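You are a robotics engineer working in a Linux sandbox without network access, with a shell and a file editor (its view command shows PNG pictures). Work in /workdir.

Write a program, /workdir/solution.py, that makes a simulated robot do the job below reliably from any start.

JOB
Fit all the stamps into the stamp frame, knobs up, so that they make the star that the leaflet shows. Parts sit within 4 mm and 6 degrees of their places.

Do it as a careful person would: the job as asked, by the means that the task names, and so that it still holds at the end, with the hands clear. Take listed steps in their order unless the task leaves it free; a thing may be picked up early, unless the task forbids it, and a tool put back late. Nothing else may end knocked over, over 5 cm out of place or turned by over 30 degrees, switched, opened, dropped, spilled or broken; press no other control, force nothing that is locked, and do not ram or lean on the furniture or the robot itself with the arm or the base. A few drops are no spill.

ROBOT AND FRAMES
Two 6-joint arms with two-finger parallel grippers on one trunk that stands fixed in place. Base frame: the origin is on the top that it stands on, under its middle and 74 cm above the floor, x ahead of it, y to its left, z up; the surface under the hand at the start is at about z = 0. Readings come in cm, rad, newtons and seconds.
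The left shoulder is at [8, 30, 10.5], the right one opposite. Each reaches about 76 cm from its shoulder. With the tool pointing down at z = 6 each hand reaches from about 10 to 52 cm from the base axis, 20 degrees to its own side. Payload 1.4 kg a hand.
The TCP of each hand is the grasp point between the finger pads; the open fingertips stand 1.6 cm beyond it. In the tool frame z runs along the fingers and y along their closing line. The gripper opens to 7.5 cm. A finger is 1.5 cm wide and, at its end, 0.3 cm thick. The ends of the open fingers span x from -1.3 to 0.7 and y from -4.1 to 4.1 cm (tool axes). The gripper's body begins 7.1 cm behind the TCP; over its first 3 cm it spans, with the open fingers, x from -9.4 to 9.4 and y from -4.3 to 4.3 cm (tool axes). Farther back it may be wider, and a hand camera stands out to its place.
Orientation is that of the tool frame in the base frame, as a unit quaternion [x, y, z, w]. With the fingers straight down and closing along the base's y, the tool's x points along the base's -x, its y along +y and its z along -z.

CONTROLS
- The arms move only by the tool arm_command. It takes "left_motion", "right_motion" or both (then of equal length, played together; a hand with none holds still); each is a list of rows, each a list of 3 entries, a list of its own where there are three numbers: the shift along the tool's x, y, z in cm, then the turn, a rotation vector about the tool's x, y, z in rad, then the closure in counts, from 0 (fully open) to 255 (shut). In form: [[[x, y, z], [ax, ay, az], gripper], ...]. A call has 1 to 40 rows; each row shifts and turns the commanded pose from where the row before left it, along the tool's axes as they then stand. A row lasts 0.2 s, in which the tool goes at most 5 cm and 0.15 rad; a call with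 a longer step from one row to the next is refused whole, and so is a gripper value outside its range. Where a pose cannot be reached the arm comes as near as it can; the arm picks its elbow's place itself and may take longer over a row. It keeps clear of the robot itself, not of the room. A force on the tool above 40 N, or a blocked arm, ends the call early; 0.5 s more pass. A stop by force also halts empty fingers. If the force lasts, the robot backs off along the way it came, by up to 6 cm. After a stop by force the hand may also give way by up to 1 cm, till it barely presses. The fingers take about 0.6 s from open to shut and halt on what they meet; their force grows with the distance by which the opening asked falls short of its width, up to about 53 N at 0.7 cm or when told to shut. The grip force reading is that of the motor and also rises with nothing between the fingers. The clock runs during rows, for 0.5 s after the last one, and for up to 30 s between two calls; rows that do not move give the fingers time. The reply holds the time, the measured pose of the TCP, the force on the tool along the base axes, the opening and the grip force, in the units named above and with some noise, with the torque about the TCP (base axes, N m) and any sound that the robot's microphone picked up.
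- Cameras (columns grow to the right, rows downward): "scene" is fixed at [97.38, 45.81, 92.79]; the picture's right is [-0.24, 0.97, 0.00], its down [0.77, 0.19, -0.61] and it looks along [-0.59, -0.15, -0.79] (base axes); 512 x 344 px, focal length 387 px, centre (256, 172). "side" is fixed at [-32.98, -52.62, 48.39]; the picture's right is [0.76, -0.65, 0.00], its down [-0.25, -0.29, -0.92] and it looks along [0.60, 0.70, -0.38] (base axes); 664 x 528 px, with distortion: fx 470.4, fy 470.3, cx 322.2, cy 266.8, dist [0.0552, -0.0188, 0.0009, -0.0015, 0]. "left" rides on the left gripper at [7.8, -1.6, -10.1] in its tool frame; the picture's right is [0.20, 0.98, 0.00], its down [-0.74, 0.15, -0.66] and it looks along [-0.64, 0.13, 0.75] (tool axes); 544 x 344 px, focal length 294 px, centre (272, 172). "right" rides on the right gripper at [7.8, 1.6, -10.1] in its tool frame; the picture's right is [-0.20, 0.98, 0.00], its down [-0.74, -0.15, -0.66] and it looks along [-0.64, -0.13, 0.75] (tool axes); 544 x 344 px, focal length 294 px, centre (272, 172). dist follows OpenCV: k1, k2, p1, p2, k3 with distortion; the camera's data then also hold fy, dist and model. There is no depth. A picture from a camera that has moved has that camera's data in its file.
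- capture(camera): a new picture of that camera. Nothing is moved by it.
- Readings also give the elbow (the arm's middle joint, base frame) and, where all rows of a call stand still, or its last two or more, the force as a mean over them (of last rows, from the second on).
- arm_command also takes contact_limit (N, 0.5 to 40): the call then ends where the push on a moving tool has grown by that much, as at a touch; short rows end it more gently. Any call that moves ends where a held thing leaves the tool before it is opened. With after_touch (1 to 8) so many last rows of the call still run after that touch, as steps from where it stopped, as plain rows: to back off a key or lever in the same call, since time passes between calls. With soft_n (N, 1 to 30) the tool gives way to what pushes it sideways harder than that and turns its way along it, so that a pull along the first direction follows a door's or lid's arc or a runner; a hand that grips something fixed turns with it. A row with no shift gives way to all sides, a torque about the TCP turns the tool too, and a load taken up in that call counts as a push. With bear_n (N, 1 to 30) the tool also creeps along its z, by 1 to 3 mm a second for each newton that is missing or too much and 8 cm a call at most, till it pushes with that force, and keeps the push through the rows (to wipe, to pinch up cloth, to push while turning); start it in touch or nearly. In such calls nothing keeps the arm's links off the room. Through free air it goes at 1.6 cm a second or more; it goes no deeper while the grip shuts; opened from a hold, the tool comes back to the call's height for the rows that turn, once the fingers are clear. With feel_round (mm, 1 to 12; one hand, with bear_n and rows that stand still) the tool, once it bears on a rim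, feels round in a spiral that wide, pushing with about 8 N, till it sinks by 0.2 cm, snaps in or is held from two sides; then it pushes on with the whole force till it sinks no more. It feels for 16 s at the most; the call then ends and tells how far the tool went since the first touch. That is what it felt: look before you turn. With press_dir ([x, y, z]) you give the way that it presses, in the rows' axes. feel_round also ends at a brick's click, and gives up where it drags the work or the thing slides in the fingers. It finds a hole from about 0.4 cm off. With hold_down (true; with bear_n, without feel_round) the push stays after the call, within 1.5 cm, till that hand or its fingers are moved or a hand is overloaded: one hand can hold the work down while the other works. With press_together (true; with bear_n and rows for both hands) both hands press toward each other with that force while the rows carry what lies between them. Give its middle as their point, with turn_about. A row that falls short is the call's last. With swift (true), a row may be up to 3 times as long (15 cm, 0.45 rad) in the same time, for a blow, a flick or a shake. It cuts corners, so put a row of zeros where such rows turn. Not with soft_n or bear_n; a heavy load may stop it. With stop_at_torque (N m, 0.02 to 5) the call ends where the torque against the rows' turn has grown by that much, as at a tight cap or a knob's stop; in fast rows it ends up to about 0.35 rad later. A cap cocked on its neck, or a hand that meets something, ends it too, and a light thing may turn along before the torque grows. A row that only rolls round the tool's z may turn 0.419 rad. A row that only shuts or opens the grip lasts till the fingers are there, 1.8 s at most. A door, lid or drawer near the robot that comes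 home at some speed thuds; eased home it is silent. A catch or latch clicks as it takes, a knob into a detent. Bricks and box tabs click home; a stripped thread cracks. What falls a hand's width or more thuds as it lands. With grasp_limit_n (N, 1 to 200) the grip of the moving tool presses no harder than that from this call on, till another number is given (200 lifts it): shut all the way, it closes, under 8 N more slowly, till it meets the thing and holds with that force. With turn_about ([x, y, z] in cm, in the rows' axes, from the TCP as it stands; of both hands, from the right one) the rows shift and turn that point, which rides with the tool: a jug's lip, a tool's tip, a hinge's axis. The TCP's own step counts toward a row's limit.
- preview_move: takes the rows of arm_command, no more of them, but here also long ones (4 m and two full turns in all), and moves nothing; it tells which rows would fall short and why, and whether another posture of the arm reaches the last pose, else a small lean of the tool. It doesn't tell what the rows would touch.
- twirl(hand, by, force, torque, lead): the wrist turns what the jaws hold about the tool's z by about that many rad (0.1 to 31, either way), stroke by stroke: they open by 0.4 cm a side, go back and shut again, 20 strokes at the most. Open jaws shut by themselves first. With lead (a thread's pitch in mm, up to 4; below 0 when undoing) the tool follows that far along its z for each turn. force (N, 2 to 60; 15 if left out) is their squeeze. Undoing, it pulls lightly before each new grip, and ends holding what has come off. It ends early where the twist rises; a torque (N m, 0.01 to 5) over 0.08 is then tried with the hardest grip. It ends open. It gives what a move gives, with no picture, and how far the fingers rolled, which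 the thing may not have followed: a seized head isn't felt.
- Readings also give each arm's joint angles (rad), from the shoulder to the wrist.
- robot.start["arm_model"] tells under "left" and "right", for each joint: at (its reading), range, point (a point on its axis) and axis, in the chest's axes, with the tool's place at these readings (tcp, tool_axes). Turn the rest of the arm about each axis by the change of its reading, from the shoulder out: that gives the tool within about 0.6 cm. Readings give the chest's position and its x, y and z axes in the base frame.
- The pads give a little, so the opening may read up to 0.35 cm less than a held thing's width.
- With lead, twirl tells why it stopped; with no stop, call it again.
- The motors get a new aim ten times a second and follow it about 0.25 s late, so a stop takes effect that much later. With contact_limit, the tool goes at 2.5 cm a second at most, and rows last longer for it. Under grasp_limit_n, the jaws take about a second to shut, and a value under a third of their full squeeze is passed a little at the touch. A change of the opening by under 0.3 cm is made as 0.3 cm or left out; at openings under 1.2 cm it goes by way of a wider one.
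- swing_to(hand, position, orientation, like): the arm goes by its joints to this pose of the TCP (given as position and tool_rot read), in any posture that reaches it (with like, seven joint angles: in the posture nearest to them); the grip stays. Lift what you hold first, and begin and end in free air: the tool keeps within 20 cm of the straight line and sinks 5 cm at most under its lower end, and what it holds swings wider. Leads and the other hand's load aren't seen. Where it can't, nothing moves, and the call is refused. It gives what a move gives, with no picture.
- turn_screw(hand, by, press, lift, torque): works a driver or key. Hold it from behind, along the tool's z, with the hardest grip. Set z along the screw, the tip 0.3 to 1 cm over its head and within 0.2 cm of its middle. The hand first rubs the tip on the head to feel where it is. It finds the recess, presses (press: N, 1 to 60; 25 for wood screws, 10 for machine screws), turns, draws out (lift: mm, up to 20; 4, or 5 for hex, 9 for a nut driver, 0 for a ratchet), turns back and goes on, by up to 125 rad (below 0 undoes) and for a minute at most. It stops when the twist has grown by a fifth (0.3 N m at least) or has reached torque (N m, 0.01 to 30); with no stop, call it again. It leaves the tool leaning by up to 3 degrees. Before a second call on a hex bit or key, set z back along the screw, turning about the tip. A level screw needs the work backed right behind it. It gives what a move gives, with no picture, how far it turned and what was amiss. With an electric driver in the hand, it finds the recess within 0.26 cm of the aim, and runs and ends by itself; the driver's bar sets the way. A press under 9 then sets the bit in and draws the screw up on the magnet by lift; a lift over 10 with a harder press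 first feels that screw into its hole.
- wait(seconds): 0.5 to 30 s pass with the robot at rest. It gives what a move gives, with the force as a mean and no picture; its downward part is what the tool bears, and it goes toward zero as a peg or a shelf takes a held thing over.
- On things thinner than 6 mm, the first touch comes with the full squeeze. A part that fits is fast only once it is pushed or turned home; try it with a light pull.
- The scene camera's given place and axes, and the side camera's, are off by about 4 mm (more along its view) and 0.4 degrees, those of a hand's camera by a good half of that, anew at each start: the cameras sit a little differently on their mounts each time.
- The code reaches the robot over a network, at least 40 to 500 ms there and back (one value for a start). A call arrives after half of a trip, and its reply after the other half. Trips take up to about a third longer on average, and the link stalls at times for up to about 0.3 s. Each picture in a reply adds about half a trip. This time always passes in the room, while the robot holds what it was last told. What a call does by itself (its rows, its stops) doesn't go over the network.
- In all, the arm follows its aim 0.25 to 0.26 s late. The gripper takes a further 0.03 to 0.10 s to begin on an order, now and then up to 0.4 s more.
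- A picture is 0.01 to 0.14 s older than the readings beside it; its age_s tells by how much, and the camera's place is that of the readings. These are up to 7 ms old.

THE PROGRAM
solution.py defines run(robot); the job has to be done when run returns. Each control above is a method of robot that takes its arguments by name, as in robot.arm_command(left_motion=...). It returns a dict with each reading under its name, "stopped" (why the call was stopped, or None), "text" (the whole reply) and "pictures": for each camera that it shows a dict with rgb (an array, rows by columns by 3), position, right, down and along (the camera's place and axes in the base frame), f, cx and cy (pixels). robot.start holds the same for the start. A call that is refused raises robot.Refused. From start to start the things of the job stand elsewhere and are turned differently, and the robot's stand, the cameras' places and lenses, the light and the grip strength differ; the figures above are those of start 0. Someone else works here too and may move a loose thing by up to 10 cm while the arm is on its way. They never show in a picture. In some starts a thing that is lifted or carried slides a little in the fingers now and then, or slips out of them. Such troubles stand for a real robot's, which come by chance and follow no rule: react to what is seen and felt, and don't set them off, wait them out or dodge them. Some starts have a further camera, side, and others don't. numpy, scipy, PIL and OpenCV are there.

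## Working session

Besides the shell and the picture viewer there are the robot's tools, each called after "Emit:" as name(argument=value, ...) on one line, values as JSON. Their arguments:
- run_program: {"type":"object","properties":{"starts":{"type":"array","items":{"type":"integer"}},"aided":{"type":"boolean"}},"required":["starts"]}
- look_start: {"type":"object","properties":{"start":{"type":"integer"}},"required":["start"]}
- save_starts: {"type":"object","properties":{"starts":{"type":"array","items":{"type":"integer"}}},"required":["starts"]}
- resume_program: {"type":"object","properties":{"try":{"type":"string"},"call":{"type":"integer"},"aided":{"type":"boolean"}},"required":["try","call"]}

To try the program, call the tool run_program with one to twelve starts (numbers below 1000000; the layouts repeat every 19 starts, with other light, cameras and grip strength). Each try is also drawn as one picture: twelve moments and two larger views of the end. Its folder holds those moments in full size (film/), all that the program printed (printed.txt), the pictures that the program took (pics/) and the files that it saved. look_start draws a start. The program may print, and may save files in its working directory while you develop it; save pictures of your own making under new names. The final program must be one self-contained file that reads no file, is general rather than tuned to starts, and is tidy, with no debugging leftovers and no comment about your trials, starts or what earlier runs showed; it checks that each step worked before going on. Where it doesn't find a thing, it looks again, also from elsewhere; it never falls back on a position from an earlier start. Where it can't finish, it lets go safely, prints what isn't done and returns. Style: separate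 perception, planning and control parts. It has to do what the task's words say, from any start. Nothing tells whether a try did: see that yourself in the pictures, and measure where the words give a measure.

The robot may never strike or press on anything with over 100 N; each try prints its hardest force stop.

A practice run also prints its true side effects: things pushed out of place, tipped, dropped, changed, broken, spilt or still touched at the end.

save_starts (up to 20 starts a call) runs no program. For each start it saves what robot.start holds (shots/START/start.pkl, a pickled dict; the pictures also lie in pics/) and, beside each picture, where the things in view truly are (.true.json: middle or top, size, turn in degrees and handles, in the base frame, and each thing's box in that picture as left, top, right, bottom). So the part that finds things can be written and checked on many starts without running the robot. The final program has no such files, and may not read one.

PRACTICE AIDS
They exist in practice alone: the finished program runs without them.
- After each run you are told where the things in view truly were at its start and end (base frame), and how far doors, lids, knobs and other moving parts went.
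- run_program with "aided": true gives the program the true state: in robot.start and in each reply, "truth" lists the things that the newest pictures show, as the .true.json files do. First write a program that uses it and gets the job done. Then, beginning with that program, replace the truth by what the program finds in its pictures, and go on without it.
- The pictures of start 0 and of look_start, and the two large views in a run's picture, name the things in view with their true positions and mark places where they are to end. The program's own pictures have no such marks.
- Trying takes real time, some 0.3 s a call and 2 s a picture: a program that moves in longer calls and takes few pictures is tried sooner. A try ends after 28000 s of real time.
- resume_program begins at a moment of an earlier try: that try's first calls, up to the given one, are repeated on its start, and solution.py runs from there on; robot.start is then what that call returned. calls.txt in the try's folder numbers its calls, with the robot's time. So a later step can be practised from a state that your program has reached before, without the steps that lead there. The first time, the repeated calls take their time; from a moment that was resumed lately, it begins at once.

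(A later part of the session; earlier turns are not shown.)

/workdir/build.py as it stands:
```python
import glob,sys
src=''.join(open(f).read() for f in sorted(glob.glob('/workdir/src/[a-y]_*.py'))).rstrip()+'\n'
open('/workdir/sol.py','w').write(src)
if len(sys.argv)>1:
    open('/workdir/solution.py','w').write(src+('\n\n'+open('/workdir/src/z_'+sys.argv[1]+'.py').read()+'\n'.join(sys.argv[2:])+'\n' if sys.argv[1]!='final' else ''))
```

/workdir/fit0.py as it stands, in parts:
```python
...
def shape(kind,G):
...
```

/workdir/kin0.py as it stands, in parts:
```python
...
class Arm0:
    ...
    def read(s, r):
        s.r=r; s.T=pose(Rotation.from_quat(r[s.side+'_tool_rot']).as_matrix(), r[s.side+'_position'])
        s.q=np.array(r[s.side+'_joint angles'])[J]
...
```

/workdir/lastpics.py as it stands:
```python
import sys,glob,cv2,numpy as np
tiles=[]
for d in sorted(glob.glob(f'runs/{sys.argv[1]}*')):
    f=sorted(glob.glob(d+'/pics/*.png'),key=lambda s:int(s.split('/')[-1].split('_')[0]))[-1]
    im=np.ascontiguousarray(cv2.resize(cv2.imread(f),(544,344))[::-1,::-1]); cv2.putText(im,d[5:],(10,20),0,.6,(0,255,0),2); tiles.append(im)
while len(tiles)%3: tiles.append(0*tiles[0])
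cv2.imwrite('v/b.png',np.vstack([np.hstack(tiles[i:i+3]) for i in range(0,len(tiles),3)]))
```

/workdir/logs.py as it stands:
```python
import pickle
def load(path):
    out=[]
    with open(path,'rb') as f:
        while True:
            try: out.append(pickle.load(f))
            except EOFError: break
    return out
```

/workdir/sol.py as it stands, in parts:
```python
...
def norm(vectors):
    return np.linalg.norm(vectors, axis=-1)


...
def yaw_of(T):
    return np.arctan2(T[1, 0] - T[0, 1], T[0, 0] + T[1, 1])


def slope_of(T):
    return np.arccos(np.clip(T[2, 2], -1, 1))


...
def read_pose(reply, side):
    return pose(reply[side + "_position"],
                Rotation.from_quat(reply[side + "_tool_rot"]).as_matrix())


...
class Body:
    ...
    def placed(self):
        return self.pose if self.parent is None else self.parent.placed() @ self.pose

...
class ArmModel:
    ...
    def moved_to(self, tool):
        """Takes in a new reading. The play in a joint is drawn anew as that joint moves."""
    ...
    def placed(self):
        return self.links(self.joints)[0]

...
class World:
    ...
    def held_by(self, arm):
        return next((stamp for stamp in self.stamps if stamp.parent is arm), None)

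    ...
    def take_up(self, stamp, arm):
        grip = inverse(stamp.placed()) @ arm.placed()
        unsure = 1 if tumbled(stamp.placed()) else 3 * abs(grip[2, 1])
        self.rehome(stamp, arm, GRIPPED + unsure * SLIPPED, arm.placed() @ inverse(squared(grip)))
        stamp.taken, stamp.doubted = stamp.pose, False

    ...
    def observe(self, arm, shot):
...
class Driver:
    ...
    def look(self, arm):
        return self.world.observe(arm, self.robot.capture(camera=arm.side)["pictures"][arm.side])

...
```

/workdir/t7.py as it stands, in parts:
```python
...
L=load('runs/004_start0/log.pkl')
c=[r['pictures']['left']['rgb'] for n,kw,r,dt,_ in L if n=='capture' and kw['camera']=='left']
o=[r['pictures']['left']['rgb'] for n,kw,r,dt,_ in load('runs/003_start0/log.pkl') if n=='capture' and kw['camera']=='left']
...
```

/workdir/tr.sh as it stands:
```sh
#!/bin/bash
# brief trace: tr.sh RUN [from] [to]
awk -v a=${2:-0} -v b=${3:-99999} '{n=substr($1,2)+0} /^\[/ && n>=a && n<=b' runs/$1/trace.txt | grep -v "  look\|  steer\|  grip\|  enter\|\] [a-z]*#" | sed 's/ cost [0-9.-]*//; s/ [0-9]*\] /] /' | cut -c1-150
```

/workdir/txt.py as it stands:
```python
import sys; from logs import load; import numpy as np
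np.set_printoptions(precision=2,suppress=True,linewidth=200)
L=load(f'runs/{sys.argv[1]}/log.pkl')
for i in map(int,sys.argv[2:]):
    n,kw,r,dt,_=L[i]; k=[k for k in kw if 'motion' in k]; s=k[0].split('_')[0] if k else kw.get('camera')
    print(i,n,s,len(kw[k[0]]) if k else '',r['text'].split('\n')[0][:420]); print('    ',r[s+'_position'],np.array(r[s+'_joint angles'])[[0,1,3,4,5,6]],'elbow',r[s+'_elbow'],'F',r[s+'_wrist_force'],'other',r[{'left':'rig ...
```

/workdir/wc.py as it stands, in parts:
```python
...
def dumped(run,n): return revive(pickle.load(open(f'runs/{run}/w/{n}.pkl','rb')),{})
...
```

```bash
cd /workdir; export OMP_NUM_THREADS=1; cat > t44.py <<'E'
import sys; from wc import *
def where(b):
    P=b.placed(); return f'{b.shape.name}({P[0,3]:.1f},{P[1,3]:.1f},{P[2,3]:.2f},{np.degrees(yaw_of(P)):.0f}/{np.degrees(slope_of(P)):.1f}) missed={b.missed}'
def on(i,w,look,r):
    for s in w.stamps:
        if s.shape.name=='teal' and norm(s.placed()[:2,3]-[61,-5.5])<4: print(i,where(s),s.sightings,s in look.fits and round(look.fits[s].matched,2))
L=load('runs/018_start52/log.pkl')
for first,last in ((61,72),(125,134)):
    w=dumped('018_start52',first); arm=w.arms['right']; print('from',first)
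    for i in range(first+1,last+1):
        n,kw,r=L[i][:3]
        if n=='arm_command':
            for side,a in w.arms.items(): a.opening=r[side+'_grip_width']; a.moved_to(read_pose(r,side))
            if .7<arm.opening<1.9 and not w.held_by(arm): w.take_up(min(w.stamps,key=lambda s:norm(s.placed()[:3,3]+3*Z-arm.placed()[:3,3])),arm)
        else: on(i,w,w.observe(arm,r['pictures']['right']),r)
E
timeout 250 python t44.py; cp sol.py sol_new.py; cp sol_prev.py sol.py; echo OLD; timeout 250 python t44.py; cp sol_new.py sol.py
```

```text
from 61
64 teal(61.3,-5.3,0.00,39/0.0) missed=False 5 False
66 teal(61.3,-5.3,0.00,39/0.0) missed=False 5 False
72 teal(61.2,-5.3,0.01,39/0.0) missed=False 6 0.89
from 125
128 teal(61.2,-5.3,-0.00,38/0.0) missed=False 8 0.91
130 teal(61.3,-5.3,-0.00,38/0.0) missed=False 9 0.94
132 teal(61.2,-5.3,-0.00,38/0.0) missed=False 10 0.84
134 teal(61.3,-5.3,-0.00,38/0.0) missed=False 11 0.85
OLD
from 61
64 teal(61.3,-5.3,0.00,39/0.0) missed=False 5 False
66 teal(61.3,-5.3,0.00,39/0.0) missed=False 5 False
72 teal(61.2,-5.3,0.01,39/0.0) missed=False 6 0.89
from 125
128 teal(61.1,-6.0,0.72,42/16.4) missed=False 7 False
130 teal(61.1,-6.0,0.72,42/16.4) missed=False 7 False
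132 teal(61.1,-6.0,0.71,42/16.4) missed=False 7 False
134 teal(61.1,-6.0,0.71,42/16.4) missed=False 7 False
```

```bash
cd /workdir; export OMP_NUM_THREADS=1; python - <<'E'
s=open('t44.py').read().replace('((61,72),(125,134))','((97,106),)').replace("arm=w.arms['right']","arm=w.arms['left']").replace("r['pictures']['right']","r['pictures']['left']")
open('t45.py','w').write(s)
E
timeout 250 python t45.py; cp sol_prev.py sol.py; echo OLD; timeout 250 python t45.py; cp sol_new.py sol.py
```

```text
from 97
100 teal(61.2,-5.3,0.00,39/0.0) missed=False 6 False
102 teal(61.2,-5.3,0.00,39/0.0) missed=False 6 False
106 teal(61.2,-5.3,0.00,39/0.0) missed=False 6 False
OLD
from 97
100 teal(61.2,-5.3,0.00,39/0.0) missed=False 6 False
102 teal(61.2,-5.3,0.00,39/0.0) missed=False 6 False
106 teal(61.2,-5.3,0.00,39/0.0) missed=False 6 False
```

```bash
cd /workdir; export OMP_NUM_THREADS=1; sed -i 's/((97,106),)/((97,125),)/' t45.py; timeout 250 python t45.py; cp sol_prev.py sol.py; echo OLD; timeout 250 python t45.py; cp sol_new.py sol.py
```

```text
from 97
100 teal(61.2,-5.3,0.00,39/0.0) missed=False 6 False
102 teal(61.2,-5.3,0.00,39/0.0) missed=False 6 False
106 teal(61.2,-5.3,0.00,39/0.0) missed=False 6 False
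108 teal(61.2,-5.3,0.00,39/0.0) missed=False 6 False
113 teal(61.2,-5.3,0.00,39/0.0) missed=False 6 False
115 teal(61.2,-5.3,0.00,39/0.0) missed=False 6 False
117 teal(61.2,-5.3,0.00,39/0.0) missed=False 6 False
120 teal(61.2,-5.3,0.00,39/0.0) missed=False 6 False
122 teal(61.2,-5.3,0.00,39/0.0) missed=False 6 False
125 teal(61.2,-5.3,0.00,39/0.0) missed=False 6 False
OLD
from 97
100 teal(61.2,-5.3,0.00,39/0.0) missed=False 6 False
102 teal(61.2,-5.3,0.00,39/0.0) missed=False 6 False
106 teal(61.2,-5.3,0.00,39/0.0) missed=False 6 False
108 teal(61.2,-5.3,0.00,39/0.0) missed=False 6 False
113 teal(61.2,-5.3,0.00,39/0.0) missed=False 6 False
115 teal(61.2,-5.3,0.00,39/0.0) missed=False 6 False
117 teal(61.1,-6.0,0.72,42/16.4) missed=False 7 0.83
120 teal(61.1,-6.0,0.72,42/16.4) missed=False 7 False
122 teal(61.1,-6.0,0.72,42/16.4) missed=False 7 False
125 teal(61.1,-6.0,0.72,42/16.4) missed=False 7 False
```

```bash
cd /workdir; python build.py dev MOST_SETBACKS=20; rm -rf src_bak_019; cp -r src src_bak_019; df -h /workdir | tail -1
```

```text
/dev/vda        252G   17G   65G  21% /
```

Emit:
run_program(starts=[62,63,64,66,67,69,70,71,72,74,75,76])

```text
start 62: the program ran to its end; ended at 810 s after 674 calls; force stops 0; side effects: none; picture: runs/019_start62/film.png
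truly, at the start (base frame, cm): stamp frame middle [35.9, 21.0, 1.3], turned -179.0 degrees; small square stamp middle [13.0, 11.5, 2.0], turned -3.0 degrees; small square stamp middle [51.3, 48.5, 2.0], turned -22.0 degrees; small square stamp middle [44.0, -31.9, 2.0], turned 137.0 degrees; small square stamp middle [16.7, 51.2, 2.0], turned 170.0 degrees; large triangle stamp middle [12.7, -7.8, 2.0], turned 95.0 degrees; large triangle stamp middle [31.0, 67.1, 2.0], turned 150.0 degrees; large triangle stamp middle [55.2, -18.5, 2.0], turned -114.0 degrees; large triangle stamp middle [44.5, 67.0, 2.0], turned -71.0 degrees; small triangle stamp middle [23.5, -16.0, 2.0], turned 29.0 degrees; small triangle stamp middle [61.3, 66.2, 2.0], turned 28.0 degrees; small triangle stamp middle [45.3, -2.2, 2.0], turned 56.0 degrees; small triangle stamp middle [40.9, 51.1, 2.0], turned 6.0 degrees; small triangle stamp middle [26.8, 1.5, 2.0], turned -80.0 degrees; small triangle stamp middle [23.2, -25.1, 2.0], turned 173.0 degrees; small triangle stamp middle [40.9, 42.8, 2.0], turned 4.0 degrees
truly, at the end (base frame, cm): stamp frame middle [36.0, 21.0, 1.3], turned -179.0 degrees; small square stamp middle [28.6, 13.1, 3.6], turned 1.0 degrees; small square stamp middle [43.8, 13.5, 3.6], turned -89.0 degrees; small square stamp middle [43.5, 28.8, 3.6], turned -89.0 degrees; small square stamp middle [28.1, 28.4, 3.6], turned 91.0 degrees; large triangle stamp middle [35.7, 28.6, 3.6], turned -179.0 degrees; large triangle stamp middle [43.7, 21.2, 3.6], turned 91.0 degrees; large triangle stamp middle [36.1, 13.2, 3.6], turned 1.0 degrees; large triangle stamp middle [28.3, 20.9, 3.6], turned -88.0 degrees; small triangle stamp middle [38.5, 28.8, 3.6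], turned 91.0 degrees; small triangle stamp middle [43.8, 18.6, 3.6], turned 1.0 degrees; small triangle stamp middle [28.2, 23.5, 3.6], turned -178.0 degrees; small triangle stamp middle [33.7, 13.3, 3.6], turned -89.0 degrees; small triangle stamp middle [43.6, 23.9, 3.6], turned -88.0 degrees; small triangle stamp middle [38.8, 13.3, 3.6], turned -178.0 degrees; small triangle stamp middle [33.2, 28.6, 3.6], turned 1.0 degrees
All stamps sit in their places.

start 63: the program ran to its end; ended at 760 s after 623 calls; force stops 0; side effects: none; picture: runs/019_start63/film.png
truly, at the start (base frame, cm): stamp frame middle [34.4, 10.4, 1.3], turned -87.0 degrees; small square stamp middle [30.6, -31.8, 2.0], turned -175.0 degrees; small square stamp middle [47.8, 53.1, 2.0], turned -69.0 degrees; small square stamp middle [4.4, -14.2, 2.0], turned -16.0 degrees; small square stamp middle [33.8, 44.1, 2.0], turned -9.0 degrees; large triangle stamp middle [25.5, -19.3, 2.0], turned -99.0 degrees; large triangle stamp middle [44.8, 31.3, 2.0], turned -110.0 degrees; large triangle stamp middle [40.1, -8.9, 2.0], turned 90.0 degrees; large triangle stamp middle [11.5, 49.0, 2.0], turned 46.0 degrees; small triangle stamp middle [44.3, -40.4, 2.0], turned -93.0 degrees; small triangle stamp middle [25.2, 60.2, 2.0], turned 123.0 degrees; small triangle stamp middle [53.4, -32.9, 2.0], turned -65.0 degrees; small triangle stamp middle [57.7, 42.3, 2.0], turned -14.0 degrees; small triangle stamp middle [35.6, -23.3, 2.0], turned 82.0 degrees; small triangle stamp middle [16.9, -16.7, 2.0], turned -7.0 degrees; small triangle stamp middle [16.1, 28.3, 2.0], turned 109.0 degrees
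truly, at the end (base frame, cm): stamp frame middle [34.4, 10.4, 1.3], turned -87.0 degrees; small square stamp middle [42.4, 3.0, 3.6], turned -87.0 degrees; small square stamp middle [41.6, 18.4, 3.6], turned -87.0 degrees; small square stamp middle [27.1, 2.3, 3.6], turned 93.0 degrees; small square stamp middle [26.3, 17.7, 3.6], turned -87.0 degrees; large triangle stamp middle [34.8, 2.7, 3.6], turned 3.0 degrees; large triangle stamp middle [34.0, 18.1, 3.6], turned -177.0 degrees; large triangle stamp middle [42.1, 10.7, 3.6], turned 93.0 degrees; large triangle stamp middle [26.7, 9.9, 3.6], turned -87.0 degrees; small triangle stamp middle [32.2, 2.6, 3.6], turned -86.0 degrees; small triangle stamp middle [42.2, 8.0, 3.6], turned 2.0 degrees; small triangle stamp middle [26.5, 12.7, 3.6], turned -177.0 degrees; small triangle stamp middle [36.6, 18.2, 3.6], turned 93.0 degrees; small triangle stamp middle [26.8, 7.3, 3.6], turned 93.0 degrees; small triangle stamp middle [42.0, 13.2, 3.6], turned -87.0 degrees; small triangle stamp middle [31.4, 18.0, 3.6], turned 4.0 degrees
Setback: the stamp lies differently than planned
All stamps sit in their places.

start 64: the program ran to its end; ended at 805 s after 615 calls; force stops 0; side effects: none; picture: runs/019_start64/film.png
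truly, at the start (base frame, cm): stamp frame middle [27.2, 28.3, 1.3], turned -89.0 degrees; small square stamp middle [53.7, 3.3, 2.0], turned 159.0 degrees; small square stamp middle [35.4, 64.7, 2.0], turned -54.0 degrees; small square stamp middle [35.8, 11.8, 2.0], turned 168.0 degrees; small square stamp middle [18.0, 75.7, 2.0], turned 154.0 degrees; large triangle stamp middle [26.2, 7.8, 2.0], turned -93.0 degrees; large triangle stamp middle [34.5, 53.1, 2.0], turned -71.0 degrees; large triangle stamp middle [45.3, 9.4, 2.0], turned 82.0 degrees; large triangle stamp middle [16.8, 61.2, 2.0], turned 176.0 degrees; small triangle stamp middle [16.9, 0.2, 2.0], turned 156.0 degrees; small triangle stamp middle [44.5, 65.3, 2.0], turned 146.0 degrees; small triangle stamp middle [12.3, -10.4, 2.0], turned 118.0 degrees; small triangle stamp middle [46.1, 56.4, 2.0], turned 77.0 degrees; small triangle stamp middle [24.5, -8.6, 2.0], turned -153.0 degrees; small triangle stamp middle [41.8, -17.1, 2.0], turned 158.0 degrees; small triangle stamp middle [65.4, 63.7, 2.0], turned 55.0 degrees
truly, at the end (base frame, cm): stamp frame middle [27.2, 28.3, 1.3], turned -89.0 degrees; small square stamp middle [19.4, 35.8, 3.6], turned -89.0 degrees; small square stamp middle [34.8, 36.1, 3.6], turned -89.0 degrees; small square stamp middle [35.1, 20.8, 3.6], turned -179.0 degrees; small square stamp middle [19.7, 20.4, 3.6], turned 91.0 degrees; large triangle stamp middle [27.4, 20.6, 3.6], turned 1.0 degrees; large triangle stamp middle [19.5, 28.1, 3.6], turned -89.0 degrees; large triangle stamp middle [27.2, 36.0, 3.6], turned -179.0 degrees; large triangle stamp middle [34.9, 28.4, 3.6], turned 91.0 degrees; small triangle stamp middle [19.4, 30.7, 3.6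], turned -179.0 degrees; small triangle stamp middle [35.0, 25.8, 3.6], turned 0.0 degrees; small triangle stamp middle [24.8, 20.5, 3.6], turned -89.0 degrees; small triangle stamp middle [29.8, 36.1, 3.6], turned 91.0 degrees; small triangle stamp middle [34.9, 31.1, 3.6], turned -88.0 degrees; small triangle stamp middle [30.0, 20.6, 3.6], turned -179.0 degrees; small triangle stamp middle [24.5, 36.0, 3.6], turned 1.0 degrees
All stamps sit in their places.

start 66: the program ran to its end; ended at 825 s after 680 calls; force stops 0; side effects: none; picture: runs/019_start66/film.png
truly, at the start (base frame, cm): stamp frame middle [27.5, 20.2, 1.3], turned -87.0 degrees; small square stamp middle [8.8, 7.3, 2.0], turned 68.0 degrees; small square stamp middle [30.0, 42.0, 2.0], turned -178.0 degrees; small square stamp middle [55.3, -29.5, 2.0], turned 164.0 degrees; small square stamp middle [43.6, 49.7, 2.0], turned 164.0 degrees; large triangle stamp middle [35.4, -11.8, 2.0], turned 179.0 degrees; large triangle stamp middle [42.6, 39.7, 2.0], turned 147.0 degrees; large triangle stamp middle [38.3, 1.3, 2.0], turned -13.0 degrees; large triangle stamp middle [16.2, 57.5, 2.0], turned -154.0 degrees; small triangle stamp middle [10.5, -1.9, 2.0], turned -38.0 degrees; small triangle stamp middle [47.2, 70.7, 2.0], turned 76.0 degrees; small triangle stamp middle [24.6, -5.7, 2.0], turned -106.0 degrees; small triangle stamp middle [58.1, 59.9, 2.0], turned -109.0 degrees; small triangle stamp middle [18.4, 3.4, 2.0], turned -96.0 degrees; small triangle stamp middle [50.9, -11.0, 2.0], turned -118.0 degrees; small triangle stamp middle [50.2, 58.7, 2.0], turned -69.0 degrees
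truly, at the end (base frame, cm): stamp frame middle [27.5, 20.2, 1.3], turned -87.0 degrees; small square stamp middle [19.4, 27.5, 3.6], turned 3.0 degrees; small square stamp middle [20.2, 12.1, 3.6], turned 93.0 degrees; small square stamp middle [34.8, 28.3, 3.6], turned 3.0 degrees; small square stamp middle [35.6, 13.0, 3.6], turned 93.0 degrees; large triangle stamp middle [19.8, 19.9, 3.6], turned -87.0 degrees; large triangle stamp middle [27.3, 27.9, 3.6], turned -177.0 degrees; large triangle stamp middle [27.9, 12.5, 3.6], turned 3.0 degrees; large triangle stamp middle [35.2, 20.6, 3.6], turned 93.0 degrees; small triangle stamp middle [29.8, 28.1, 3.6], turned 93.0 degrees; small triangle stamp middle [35.4, 17.9, 3.6], turned 3.0 degrees; small triangle stamp middle [25.3, 12.4, 3.6], turned -88.0 degrees; small triangle stamp middle [19.7, 22.5, 3.6], turned -176.0 degrees; small triangle stamp middle [35.1, 23.2, 3.6], turned -86.0 degrees; small triangle stamp middle [24.5, 27.8, 3.6], turned 4.0 degrees; small triangle stamp middle [19.9, 17.2, 3.6], turned 93.0 degrees
All stamps sit in their places.

start 67: the program ran to its end; ended at 876 s after 663 calls; force stops 0; side effects: none; picture: runs/019_start67/film.png
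truly, at the start (base frame, cm): stamp frame middle [31.3, -19.6, 1.3], turned -90.0 degrees; small square stamp middle [20.0, -67.4, 2.0], turned 26.0 degrees; small square stamp middle [46.4, 31.3, 2.0], turned -173.0 degrees; small square stamp middle [38.9, -70.3, 2.0], turned 83.0 degrees; small square stamp middle [48.2, 16.2, 2.0], turned -77.0 degrees; large triangle stamp middle [37.7, -53.4, 2.0], turned -65.0 degrees; large triangle stamp middle [11.1, 5.9, 2.0], turned 50.0 degrees; large triangle stamp middle [39.2, -40.6, 2.0], turned 52.0 degrees; large triangle stamp middle [36.7, -0.5, 2.0], turned -92.0 degrees; small triangle stamp middle [28.6, -46.5, 2.0], turned -172.0 degrees; small triangle stamp middle [27.6, 15.7, 2.0], turned 41.0 degrees; small triangle stamp middle [17.0, -37.6, 2.0], turned -147.0 degrees; small triangle stamp middle [38.7, 11.7, 2.0], turned -130.0 degrees; small triangle stamp middle [52.1, -47.0, 2.0], turned -60.0 degrees; small triangle stamp middle [11.4, -51.9, 2.0], turned -179.0 degrees; small triangle stamp middle [44.3, 2.7, 2.0], turned 57.0 degrees
truly, at the end (base frame, cm): stamp frame middle [31.3, -19.6, 1.3], turned -90.0 degrees; small square stamp middle [39.0, -27.3, 3.6], turned 90.0 degrees; small square stamp middle [23.6, -11.9, 3.6], turned 90.0 degrees; small square stamp middle [23.6, -27.3, 3.6], turned 90.0 degrees; small square stamp middle [39.0, -11.9, 3.6], turned 180.0 degrees; large triangle stamp middle [31.3, -27.3, 3.6], turned 0.0 degrees; large triangle stamp middle [31.3, -11.9, 3.6], turned -180.0 degrees; large triangle stamp middle [39.0, -19.6, 3.6], turned 90.0 degrees; large triangle stamp middle [23.6, -19.5, 3.6], turned -90.0 degrees; small triangle stamp middle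 [28.8, -27.3, 3.6], turned -90.0 degrees; small triangle stamp middle [39.0, -22.3, 3.6], turned 1.0 degrees; small triangle stamp middle [23.6, -16.9, 3.6], turned -180.0 degrees; small triangle stamp middle [34.0, -11.9, 3.6], turned 90.0 degrees; small triangle stamp middle [28.7, -11.8, 3.6], turned 0.0 degrees; small triangle stamp middle [39.1, -16.9, 3.6], turned -89.0 degrees; small triangle stamp middle [23.6, -22.3, 3.6], turned 90.0 degrees
All stamps sit in their places.

start 69: the program ran to its end; ended at 780 s after 648 calls; force stops 0; side effects: none; picture: runs/019_start69/film.png
truly, at the start (base frame, cm): stamp frame middle [31.3, -9.6, 1.3], turned -90.0 degrees; small square stamp middle [36.0, -52.1, 2.0], turned 41.0 degrees; small square stamp middle [62.9, 31.2, 2.0], turned 166.0 degrees; small square stamp middle [10.0, -46.2, 2.0], turned -131.0 degrees; small square stamp middle [37.9, 22.2, 2.0], turned 64.0 degrees; large triangle stamp middle [49.5, -58.5, 2.0], turned -140.0 degrees; large triangle stamp middle [37.9, 10.4, 2.0], turned -103.0 degrees; large triangle stamp middle [36.9, -28.6, 2.0], turned -75.0 degrees; large triangle stamp middle [48.0, 41.3, 2.0], turned -27.0 degrees; small triangle stamp middle [23.7, -37.3, 2.0], turned 179.0 degrees; small triangle stamp middle [22.4, 37.1, 2.0], turned -114.0 degrees; small triangle stamp middle [47.6, -19.4, 2.0], turned -15.0 degrees; small triangle stamp middle [47.4, 22.6, 2.0], turned -120.0 degrees; small triangle stamp middle [14.4, -15.7, 2.0], turned 103.0 degrees; small triangle stamp middle [49.6, -44.3, 2.0], turned -123.0 degrees; small triangle stamp middle [48.1, -0.6, 2.0], turned 96.0 degrees
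truly, at the end (base frame, cm): stamp frame middle [31.3, -9.6, 1.3], turned -90.0 degrees; small square stamp middle [23.7, -17.3, 3.6], turned 90.0 degrees; small square stamp middle [39.0, -2.0, 3.6], turned 90.0 degrees; small square stamp middle [39.0, -17.3, 3.6], turned 0.0 degrees; small square stamp middle [23.6, -1.9, 3.6], turned 0.0 degrees; large triangle stamp middle [39.0, -9.6, 3.6], turned 90.0 degrees; large triangle stamp middle [31.3, -1.9, 3.6], turned 180.0 degrees; large triangle stamp middle [31.5, -17.3, 3.6], turned 0.0 degrees; large triangle stamp middle [23.6, -9.7, 3.6], turned -90.0 degrees; small triangle stamp middle [28.8, -17.3, 3.6], turned -90.0 degrees; small triangle stamp middle [23.7, -7.0, 3.6], turned 179.0 degrees; small triangle stamp middle [39.1, -12.2, 3.6], turned -1.0 degrees; small triangle stamp middle [33.8, -1.9, 3.6], turned 91.0 degrees; small triangle stamp middle [28.7, -1.9, 3.6], turned 0.0 degrees; small triangle stamp middle [39.0, -6.9, 3.6], turned -89.0 degrees; small triangle stamp middle [23.6, -12.3, 3.6], turned 90.0 degrees
Setback: the arm fell short
All stamps sit in their places.

start 70: the program ran to its end; ended at 901 s after 700 calls; force stops 0; side effects: none; picture: runs/019_start70/film.png
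truly, at the start (base frame, cm): stamp frame middle [32.2, -21.4, 1.3], turned -89.0 degrees; small square stamp middle [43.6, -44.4, 2.0], turned -141.0 degrees; small square stamp middle [66.5, 6.7, 2.0], turned 168.0 degrees; small square stamp middle [46.4, -57.4, 2.0], turned -91.0 degrees; small square stamp middle [7.3, -10.9, 2.0], turned 109.0 degrees; large triangle stamp middle [51.2, -68.1, 2.0], turned -108.0 degrees; large triangle stamp middle [48.6, -19.1, 2.0], turned 93.0 degrees; large triangle stamp middle [30.6, -61.9, 2.0], turned -156.0 degrees; large triangle stamp middle [28.8, 28.9, 2.0], turned -9.0 degrees; small triangle stamp middle [30.2, -49.1, 2.0], turned -167.0 degrees; small triangle stamp middle [50.1, 10.6, 2.0], turned -145.0 degrees; small triangle stamp middle [23.2, -39.8, 2.0], turned 174.0 degrees; small triangle stamp middle [4.5, 13.5, 2.0], turned 51.0 degrees; small triangle stamp middle [14.5, -71.0, 2.0], turned 156.0 degrees; small triangle stamp middle [12.5, -46.7, 2.0], turned 27.0 degrees; small triangle stamp middle [48.8, 20.6, 2.0], turned 84.0 degrees
truly, at the end (base frame, cm): stamp frame middle [32.2, -21.4, 1.3], turned -89.0 degrees; small square stamp middle [24.3, -13.9, 3.6], turned -89.0 degrees; small square stamp middle [39.7, -13.5, 3.6], turned 91.0 degrees; small square stamp middle [40.1, -28.9, 3.6], turned -88.0 degrees; small square stamp middle [24.8, -29.3, 3.6], turned 91.0 degrees; large triangle stamp middle [39.9, -21.3, 3.6], turned 91.0 degrees; large triangle stamp middle [32.4, -29.1, 3.6], turned 2.0 degrees; large triangle stamp middle [24.5, -21.5, 3.6], turned -89.0 degrees; large triangle stamp middle [32.2, -13.7, 3.6], turned -179.0 degrees; small triangle stamp middle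 [29.8, -29.2, 3.6], turned -88.0 degrees; small triangle stamp middle [34.7, -13.7, 3.6], turned 91.0 degrees; small triangle stamp middle [24.5, -19.0, 3.6], turned -179.0 degrees; small triangle stamp middle [40.0, -23.8, 3.6], turned 2.0 degrees; small triangle stamp middle [39.9, -18.7, 3.6], turned -89.0 degrees; small triangle stamp middle [24.6, -24.3, 3.6], turned 91.0 degrees; small triangle stamp middle [29.4, -13.7, 3.6], turned 3.0 degrees
Setback: the stamp lies differently than planned
All stamps sit in their places.

start 71: the program ran to its end; ended at 699 s after 617 calls; force stops 0; side effects: none; picture: runs/019_start71/film.png
truly, at the start (base frame, cm): stamp frame middle [32.1, 20.3, 1.3], turned -96.0 degrees; small square stamp middle [25.7, -0.3, 2.0], turned -179.0 degrees; small square stamp middle [54.7, 47.9, 2.0], turned 73.0 degrees; small square stamp middle [48.7, -18.2, 2.0], turned 58.0 degrees; small square stamp middle [36.2, 59.8, 2.0], turned 165.0 degrees; large triangle stamp middle [13.5, 0.3, 2.0], turned -16.0 degrees; large triangle stamp middle [45.5, 46.9, 2.0], turned 95.0 degrees; large triangle stamp middle [44.1, -1.1, 2.0], turned 94.0 degrees; large triangle stamp middle [19.6, 65.5, 2.0], turned 58.0 degrees; small triangle stamp middle [7.5, -9.2, 2.0], turned 58.0 degrees; small triangle stamp middle [44.3, 56.6, 2.0], turned 14.0 degrees; small triangle stamp middle [36.3, -25.3, 2.0], turned -38.0 degrees; small triangle stamp middle [53.6, 55.5, 2.0], turned -180.0 degrees; small triangle stamp middle [17.4, -23.1, 2.0], turned 2.0 degrees; small triangle stamp middle [34.5, -5.6, 2.0], turned -159.0 degrees; small triangle stamp middle [40.1, 72.0, 2.0], turned 65.0 degrees
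truly, at the end (base frame, cm): stamp frame middle [32.1, 20.3, 1.3], turned -96.0 degrees; small square stamp middle [23.6, 13.5, 3.6], turned 174.0 degrees; small square stamp middle [40.6, 27.2, 3.6], turned 84.0 degrees; small square stamp middle [25.3, 28.8, 3.6], turned 174.0 degrees; small square stamp middle [38.9, 11.9, 3.6], turned 84.0 degrees; large triangle stamp middle [31.3, 12.7, 3.6], turned -6.0 degrees; large triangle stamp middle [39.8, 19.5, 3.6], turned 84.0 degrees; large triangle stamp middle [32.9, 28.0, 3.6], turned 174.0 degrees; large triangle stamp middle [24.5, 21.1, 3.6], turned -96.0 degrees; small triangle stamp middle [35.5, 27.7, 3.6], turned 82.0 degrees; small triangle stamp middle [39.5, 16.9, 3.6], turned -6.0 degrees; small triangle stamp middle [28.7, 12.9, 3.6], turned -98.0 degrees; small triangle stamp middle [24.8, 23.8, 3.6], turned 174.0 degrees; small triangle stamp middle [24.2, 18.5, 3.6], turned 85.0 degrees; small triangle stamp middle [40.0, 22.2, 3.6], turned -97.0 degrees; small triangle stamp middle [30.4, 28.3, 3.6], turned -6.0 degrees
All stamps sit in their places.

start 72: the program ran to its end; ended at 857 s after 662 calls; force stops 0; side effects: none; picture: runs/019_start72/film.png
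truly, at the start (base frame, cm): stamp frame middle [31.3, -19.6, 1.3], turned -90.0 degrees; small square stamp middle [47.7, -26.4, 2.0], turned -175.0 degrees; small square stamp middle [49.3, 15.4, 2.0], turned -144.0 degrees; small square stamp middle [53.4, -54.8, 2.0], turned 55.0 degrees; small square stamp middle [46.5, 24.0, 2.0], turned 143.0 degrees; large triangle stamp middle [34.0, -63.2, 2.0], turned -156.0 degrees; large triangle stamp middle [39.7, 3.5, 2.0], turned -83.0 degrees; large triangle stamp middle [45.7, -44.4, 2.0], turned 84.0 degrees; large triangle stamp middle [16.8, 14.7, 2.0], turned 74.0 degrees; small triangle stamp middle [15.6, -39.1, 2.0], turned -149.0 degrees; small triangle stamp middle [25.5, 25.5, 2.0], turned -4.0 degrees; small triangle stamp middle [35.5, -37.6, 2.0], turned -46.0 degrees; small triangle stamp middle [29.9, 17.2, 2.0], turned -173.0 degrees; small triangle stamp middle [44.4, -58.8, 2.0], turned -106.0 degrees; small triangle stamp middle [45.6, -69.0, 2.0], turned -179.0 degrees; small triangle stamp middle [47.7, -3.4, 2.0], turned -161.0 degrees
truly, at the end (base frame, cm): stamp frame middle [31.3, -19.6, 1.3], turned -90.0 degrees; small square stamp middle [39.0, -27.3, 3.6], turned -180.0 degrees; small square stamp middle [39.0, -11.9, 3.6], turned 180.0 degrees; small square stamp middle [23.6, -27.3, 3.6], turned 180.0 degrees; small square stamp middle [23.6, -11.9, 3.6], turned 90.0 degrees; large triangle stamp middle [23.6, -19.6, 3.6], turned -91.0 degrees; large triangle stamp middle [31.3, -11.9, 3.6], turned 180.0 degrees; large triangle stamp middle [39.0, -19.5, 3.6], turned 90.0 degrees; large triangle stamp middle [31.4, -27.3, 3.6], turned 0.0 degrees; small triangle stamp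 middle [28.7, -27.4, 3.6], turned -91.0 degrees; small triangle stamp middle [33.9, -11.8, 3.6], turned 89.0 degrees; small triangle stamp middle [39.0, -22.0, 3.6], turned 0.0 degrees; small triangle stamp middle [23.5, -17.0, 3.6], turned 179.0 degrees; small triangle stamp middle [28.7, -11.9, 3.6], turned 1.0 degrees; small triangle stamp middle [39.0, -16.9, 3.6], turned -91.0 degrees; small triangle stamp middle [34.0, -27.4, 3.6], turned -180.0 degrees
All stamps sit in their places.

start 74: the program ran to its end; ended at 754 s after 696 calls; force stops 0; side effects: none; picture: runs/019_start74/film.png
truly, at the start (base frame, cm): stamp frame middle [33.6, 30.1, 1.3], turned -87.0 degrees; small square stamp middle [7.7, 12.7, 2.0], turned -114.0 degrees; small square stamp middle [56.8, 80.0, 2.0], turned 41.0 degrees; small square stamp middle [27.4, -10.7, 2.0], turned -107.0 degrees; small square stamp middle [60.1, 71.7, 2.0], turned -2.0 degrees; large triangle stamp middle [10.8, -14.4, 2.0], turned 21.0 degrees; large triangle stamp middle [28.6, 53.2, 2.0], turned 141.0 degrees; large triangle stamp middle [44.2, 1.2, 2.0], turned 173.0 degrees; large triangle stamp middle [17.9, 66.7, 2.0], turned -28.0 degrees; small triangle stamp middle [55.4, -1.0, 2.0], turned -112.0 degrees; small triangle stamp middle [25.9, 82.5, 2.0], turned -148.0 degrees; small triangle stamp middle [29.9, 2.1, 2.0], turned 40.0 degrees; small triangle stamp middle [46.6, 53.5, 2.0], turned -17.0 degrees; small triangle stamp middle [16.6, 14.2, 2.0], turned -94.0 degrees; small triangle stamp middle [33.1, 11.4, 2.0], turned 131.0 degrees; small triangle stamp middle [57.6, 61.4, 2.0], turned -70.0 degrees
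truly, at the end (base frame, cm): stamp frame middle [33.6, 30.1, 1.3], turned -87.0 degrees; small square stamp middle [26.2, 22.1, 3.6], turned -87.0 degrees; small square stamp middle [40.9, 38.2, 3.6], turned 3.0 degrees; small square stamp middle [41.6, 22.8, 3.6], turned -87.0 degrees; small square stamp middle [25.5, 37.5, 3.6], turned 3.0 degrees; large triangle stamp middle [33.9, 22.4, 3.6], turned 3.0 degrees; large triangle stamp middle [41.3, 30.5, 3.6], turned 93.0 degrees; large triangle stamp middle [33.2, 37.8, 3.6], turned -177.0 degrees; large triangle stamp middle [25.9, 29.9, 3.6], turned -88.0 degrees; small triangle stamp middle [41.4, 27.9, 3.6], turned 2.0 degrees; small triangle stamp middle [25.8, 32.4, 3.6], turned -177.0 degrees; small triangle stamp middle [35.8, 38.0, 3.6], turned 92.0 degrees; small triangle stamp middle [31.3, 22.4, 3.6], turned -86.0 degrees; small triangle stamp middle [30.6, 37.7, 3.6], turned 3.0 degrees; small triangle stamp middle [36.6, 22.5, 3.6], turned -176.0 degrees; small triangle stamp middle [41.2, 33.1, 3.6], turned -88.0 degrees
All stamps sit in their places.

start 75: the program ran to its end; ended at 935 s after 709 calls; force stops 0; side effects: none; picture: runs/019_start75/film.png
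truly, at the start (base frame, cm): stamp frame middle [29.9, -18.6, 1.3], turned -89.0 degrees; small square stamp middle [15.3, -47.9, 2.0], turned -86.0 degrees; small square stamp middle [54.3, 24.5, 2.0], turned 155.0 degrees; small square stamp middle [44.7, -61.4, 2.0], turned -105.0 degrees; small square stamp middle [30.9, 29.5, 2.0], turned -89.0 degrees; large triangle stamp middle [9.6, -58.0, 2.0], turned 170.0 degrees; large triangle stamp middle [34.7, 4.0, 2.0], turned -114.0 degrees; large triangle stamp middle [43.8, -44.0, 2.0], turned -140.0 degrees; large triangle stamp middle [16.1, 18.0, 2.0], turned -137.0 degrees; small triangle stamp middle [12.1, -70.7, 2.0], turned -66.0 degrees; small triangle stamp middle [44.3, 31.7, 2.0], turned 154.0 degrees; small triangle stamp middle [12.9, -39.5, 2.0], turned 74.0 degrees; small triangle stamp middle [47.4, 11.3, 2.0], turned -157.0 degrees; small triangle stamp middle [47.1, -23.9, 2.0], turned 19.0 degrees; small triangle stamp middle [57.5, -51.7, 2.0], turned -151.0 degrees; small triangle stamp middle [37.0, 16.5, 2.0], turned 136.0 degrees
truly, at the end (base frame, cm): stamp frame middle [30.0, -18.6, 1.3], turned -89.0 degrees; small square stamp middle [22.1, -11.1, 3.6], turned 1.0 degrees; small square stamp middle [37.5, -10.8, 3.6], turned 91.0 degrees; small square stamp middle [37.8, -26.2, 3.6], turned -89.0 degrees; small square stamp middle [22.4, -26.5, 3.6], turned -179.0 degrees; large triangle stamp middle [22.3, -18.9, 3.6], turned -89.0 degrees; large triangle stamp middle [37.6, -18.4, 3.6], turned 91.0 degrees; large triangle stamp middle [29.8, -11.0, 3.6], turned -179.0 degrees; large triangle stamp middle [30.1, -26.3, 3.6], turned 1.0 degrees; small triangle stamp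 middle [37.7, -21.2, 3.6], turned 1.0 degrees; small triangle stamp middle [32.5, -10.9, 3.6], turned 91.0 degrees; small triangle stamp middle [22.3, -16.2, 3.6], turned -177.0 degrees; small triangle stamp middle [27.4, -26.4, 3.6], turned -89.0 degrees; small triangle stamp middle [27.3, -11.0, 3.6], turned 1.0 degrees; small triangle stamp middle [37.6, -15.9, 3.6], turned -88.0 degrees; small triangle stamp middle [32.7, -26.3, 3.6], turned -179.0 degrees
All stamps sit in their places.

start 76: the program ran to its end; ended at 677 s after 656 calls; force stops 0; side effects: none; picture: runs/019_start76/film.png
truly, at the start (base frame, cm): stamp frame middle [31.3, 30.4, 1.3], turned -90.0 degrees; small square stamp middle [55.2, -7.7, 2.0], turned -1.0 degrees; small square stamp middle [47.0, 76.5, 2.0], turned 173.0 degrees; small square stamp middle [31.9, -13.7, 2.0], turned 137.0 degrees; small square stamp middle [25.0, 74.7, 2.0], turned -141.0 degrees; large triangle stamp middle [29.5, 2.0, 2.0], turned -32.0 degrees; large triangle stamp middle [29.7, 57.2, 2.0], turned -109.0 degrees; large triangle stamp middle [44.4, 5.0, 2.0], turned -54.0 degrees; large triangle stamp middle [15.9, 65.4, 2.0], turned 94.0 degrees; small triangle stamp middle [15.5, 8.6, 2.0], turned 43.0 degrees; small triangle stamp middle [62.3, 56.6, 2.0], turned -162.0 degrees; small triangle stamp middle [61.9, 2.3, 2.0], turned 69.0 degrees; small triangle stamp middle [42.1, 62.0, 2.0], turned 69.0 degrees; small triangle stamp middle [12.3, -12.0, 2.0], turned -152.0 degrees; small triangle stamp middle [32.2, 11.6, 2.0], turned -69.0 degrees; small triangle stamp middle [43.3, 52.7, 2.0], turned -25.0 degrees
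truly, at the end (base frame, cm): stamp frame middle [31.3, 30.4, 1.3], turned -90.0 degrees; small square stamp middle [23.7, 22.7, 3.6], turned 90.0 degrees; small square stamp middle [23.7, 38.1, 3.6], turned -180.0 degrees; small square stamp middle [39.0, 22.7, 3.6], turned 180.0 degrees; small square stamp middle [39.0, 38.1, 3.6], turned 180.0 degrees; large triangle stamp middle [31.4, 22.8, 3.6], turned 0.0 degrees; large triangle stamp middle [31.4, 38.1, 3.6], turned 180.0 degrees; large triangle stamp middle [23.7, 30.4, 3.6], turned -90.0 degrees; large triangle stamp middle [39.0, 30.3, 3.6], turned 90.0 degrees; small triangle stamp middle [34.0, 38.1, 3.6], turned 90.0 degrees; small triangle stamp middle [28.9, 22.7, 3.6], turned -90.0 degrees; small triangle stamp middle [23.6, 33.1, 3.6], turned -180.0 degrees; small triangle stamp middle [39.0, 27.7, 3.6], turned 0.0 degrees; small triangle stamp middle [34.0, 22.7, 3.6], turned -180.0 degrees; small triangle stamp middle [28.7, 38.1, 3.6], turned 1.0 degrees; small triangle stamp middle [39.0, 33.1, 3.6], turned -90.0 degrees
Setback: the red one isn't where it was expected
All stamps sit in their places.
```

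```bash
cd /workdir; for s in 63 69 70 76; do echo == $s; ./tr.sh 019_start$s | grep -B1 -A2 "SETBACK" | head -12; done; grep -c "ENTRY FAILED" runs/019_*/trace.txt | tr '\n' ' '; python lastpics.py 019; python - <<'E'
import cv2; im=cv2.imread('/workdir/v/b.png'); cv2.imwrite('/workdir/v/b.png',cv2.resize(im,None,fx=.7,fy=.7,interpolation=cv2.INTER_AREA))
E
```

```text
== 63
[41 68s] PICK left blue#108(33.3,44.5,-0.00,-9/0.0) tilt 10 -> [-7.62 -7.62]
[43 73s] SETBACK the stamp lies differently than planned
[43 73s] PICK left blue#72(47.2,53.5,-0.00,22/0.0) tilt 20 -> [7.62 7.62]
[52 83s] PUT left blue#72(47.3,53.4,7.60,22/0.3) tilt 20 -> [7.62 7.62]
== 69
[491 597s] PICK right teal#138(14.6,-16.4,-0.00,-122/0.1) tilt 10 -> [-6.77 -3.39]
[496 603s] SETBACK the arm fell short
[499 606s] PICK right teal#132(48.3,-43.5,-0.01,11/0.0) tilt 20 -> [6.77 3.39]
[507 617s] PUT right teal#132(48.2,-43.6,6.53,12/1.1) tilt 20 -> [6.77 3.39]
== 70
[216 305s] PICK right white#144(48.6,-19.4,0.00,93/0.1) tilt 20 -> [ 8.47 -0.  ]
[220 310s] SETBACK the stamp lies differently than planned
[223 313s] PICK left white#162(28.0,28.0,0.01,-10/0.0) tilt 20 -> [0.   8.47]
[232 328s] PUT left white#162(28.1,28.1,7.20,-9/0.3) tilt 20 -> [0.   8.47]
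== 76
[434 443s] PICK left red#126(62.7,57.4,-0.02,-27/0.1) tilt 52 -> [30.   54.04]
[436 446s] SETBACK the red one isn't where it was expected
[438 449s] PICK left red#126(62.7,57.4,-0.02,-28/0.1) tilt 52 -> [22.   60.03]
[447 460s] RELAY left red#126(61.5,57.7,6.80,-28/0.3) tilt 52 -> [22.   60.02]
runs/019_start62/trace.txt:0 runs/019_start63/trace.txt:0 runs/019_start64/trace.txt:0 runs/019_start66/trace.txt:0 runs/019_start67/trace.txt:0 runs/019_start69/trace.txt:0 runs/019_start70/trace.txt:0 runs/019_start71/trace.txt:0 runs/019_start72/trace.txt:1 runs/019_start74/trace.txt:0 runs/019_start75/trace.txt:0 runs/019_start76/trace.txt:0 
```

View /workdir/v/b.png

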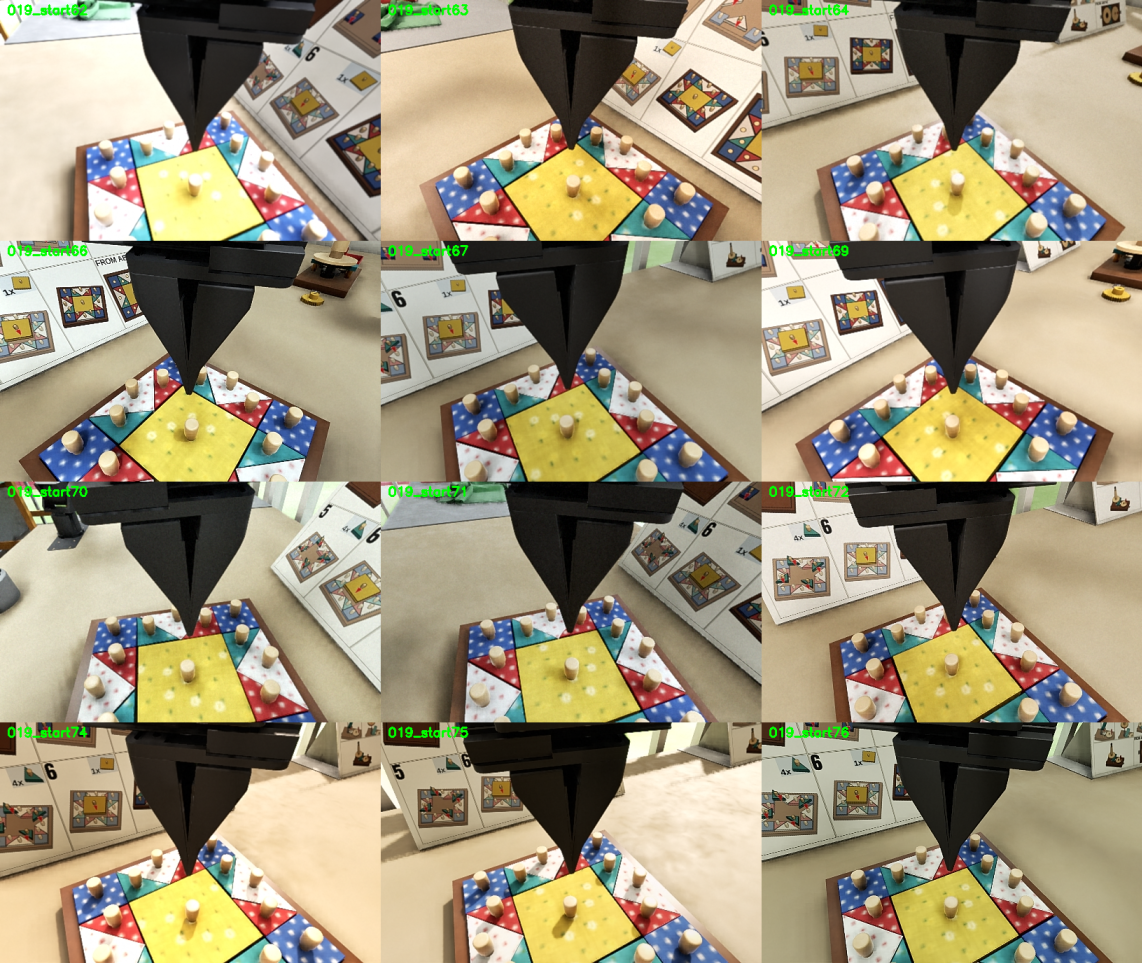

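```bash
cd /workdir; export OMP_NUM_THREADS=1; python txt.py 019_start69 496 | cut -c1-700 | head -12; ./tr.sh 019_start69 499 700 | grep "teal#138" | head -4
```

```text
496 arm_command right 4 t: 603.4
     [16.18, -17.79, 3.96] [ 0.88 -0.32  2.42  0.94  1.6   0.12] elbow [1.99, -34.8, 35.61] F [-1.3, 1.0, 2.8] other [17.66, 58.33, 27.56]
[528 638s] PICK right teal#138(14.6,-16.4,0.00,-122/0.1) tilt 10 -> [-3.39  6.77]
[536 649s] PUT right teal#138(14.7,-16.5,7.30,-122/0.3) tilt 10 -> [-3.39  6.77]
```

```bash
cd /workdir; export OMP_NUM_THREADS=1; python - <<'E'
from logs import load
L=load('runs/019_start69/log.pkl')
for i in (496,497,498): print(i,[l[:260] for l in L[i][2]['text'].splitlines() if not l.startswith(('left_','right_','chest','t:'))])
E
```

```text
496 ["right hand out of reach, approached as far as the arm can: row 3 (row 3: the arm would meet the robot's body; short by 0.9 cm and 0.0 rad)", "right joints allow a turn about the tool's z of: [2.094, 0.0]"]
497 ["right joints allow a turn about the tool's z of: [2.094, 0.0]"]
498 ["right joints allow a turn about the tool's z of: [2.094, -2.443]"]
```

```bash
cd /workdir; python build.py final; cmp solution.py sol.py && echo "no dev wrapper"; python -c "import ast;ast.parse(open('solution.py').read())"; grep -n "open(\|pickle\|truth\|imwrite" solution.py; tail -8 solution.py; md5sum solution.py
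```

```text
no dev wrapper


def run(robot):
    job = Job(robot)
    try:
        job.work()
    finally:
        job.finish()
b935d5939e58c74722ca691f6d2d46e1  solution.py
```

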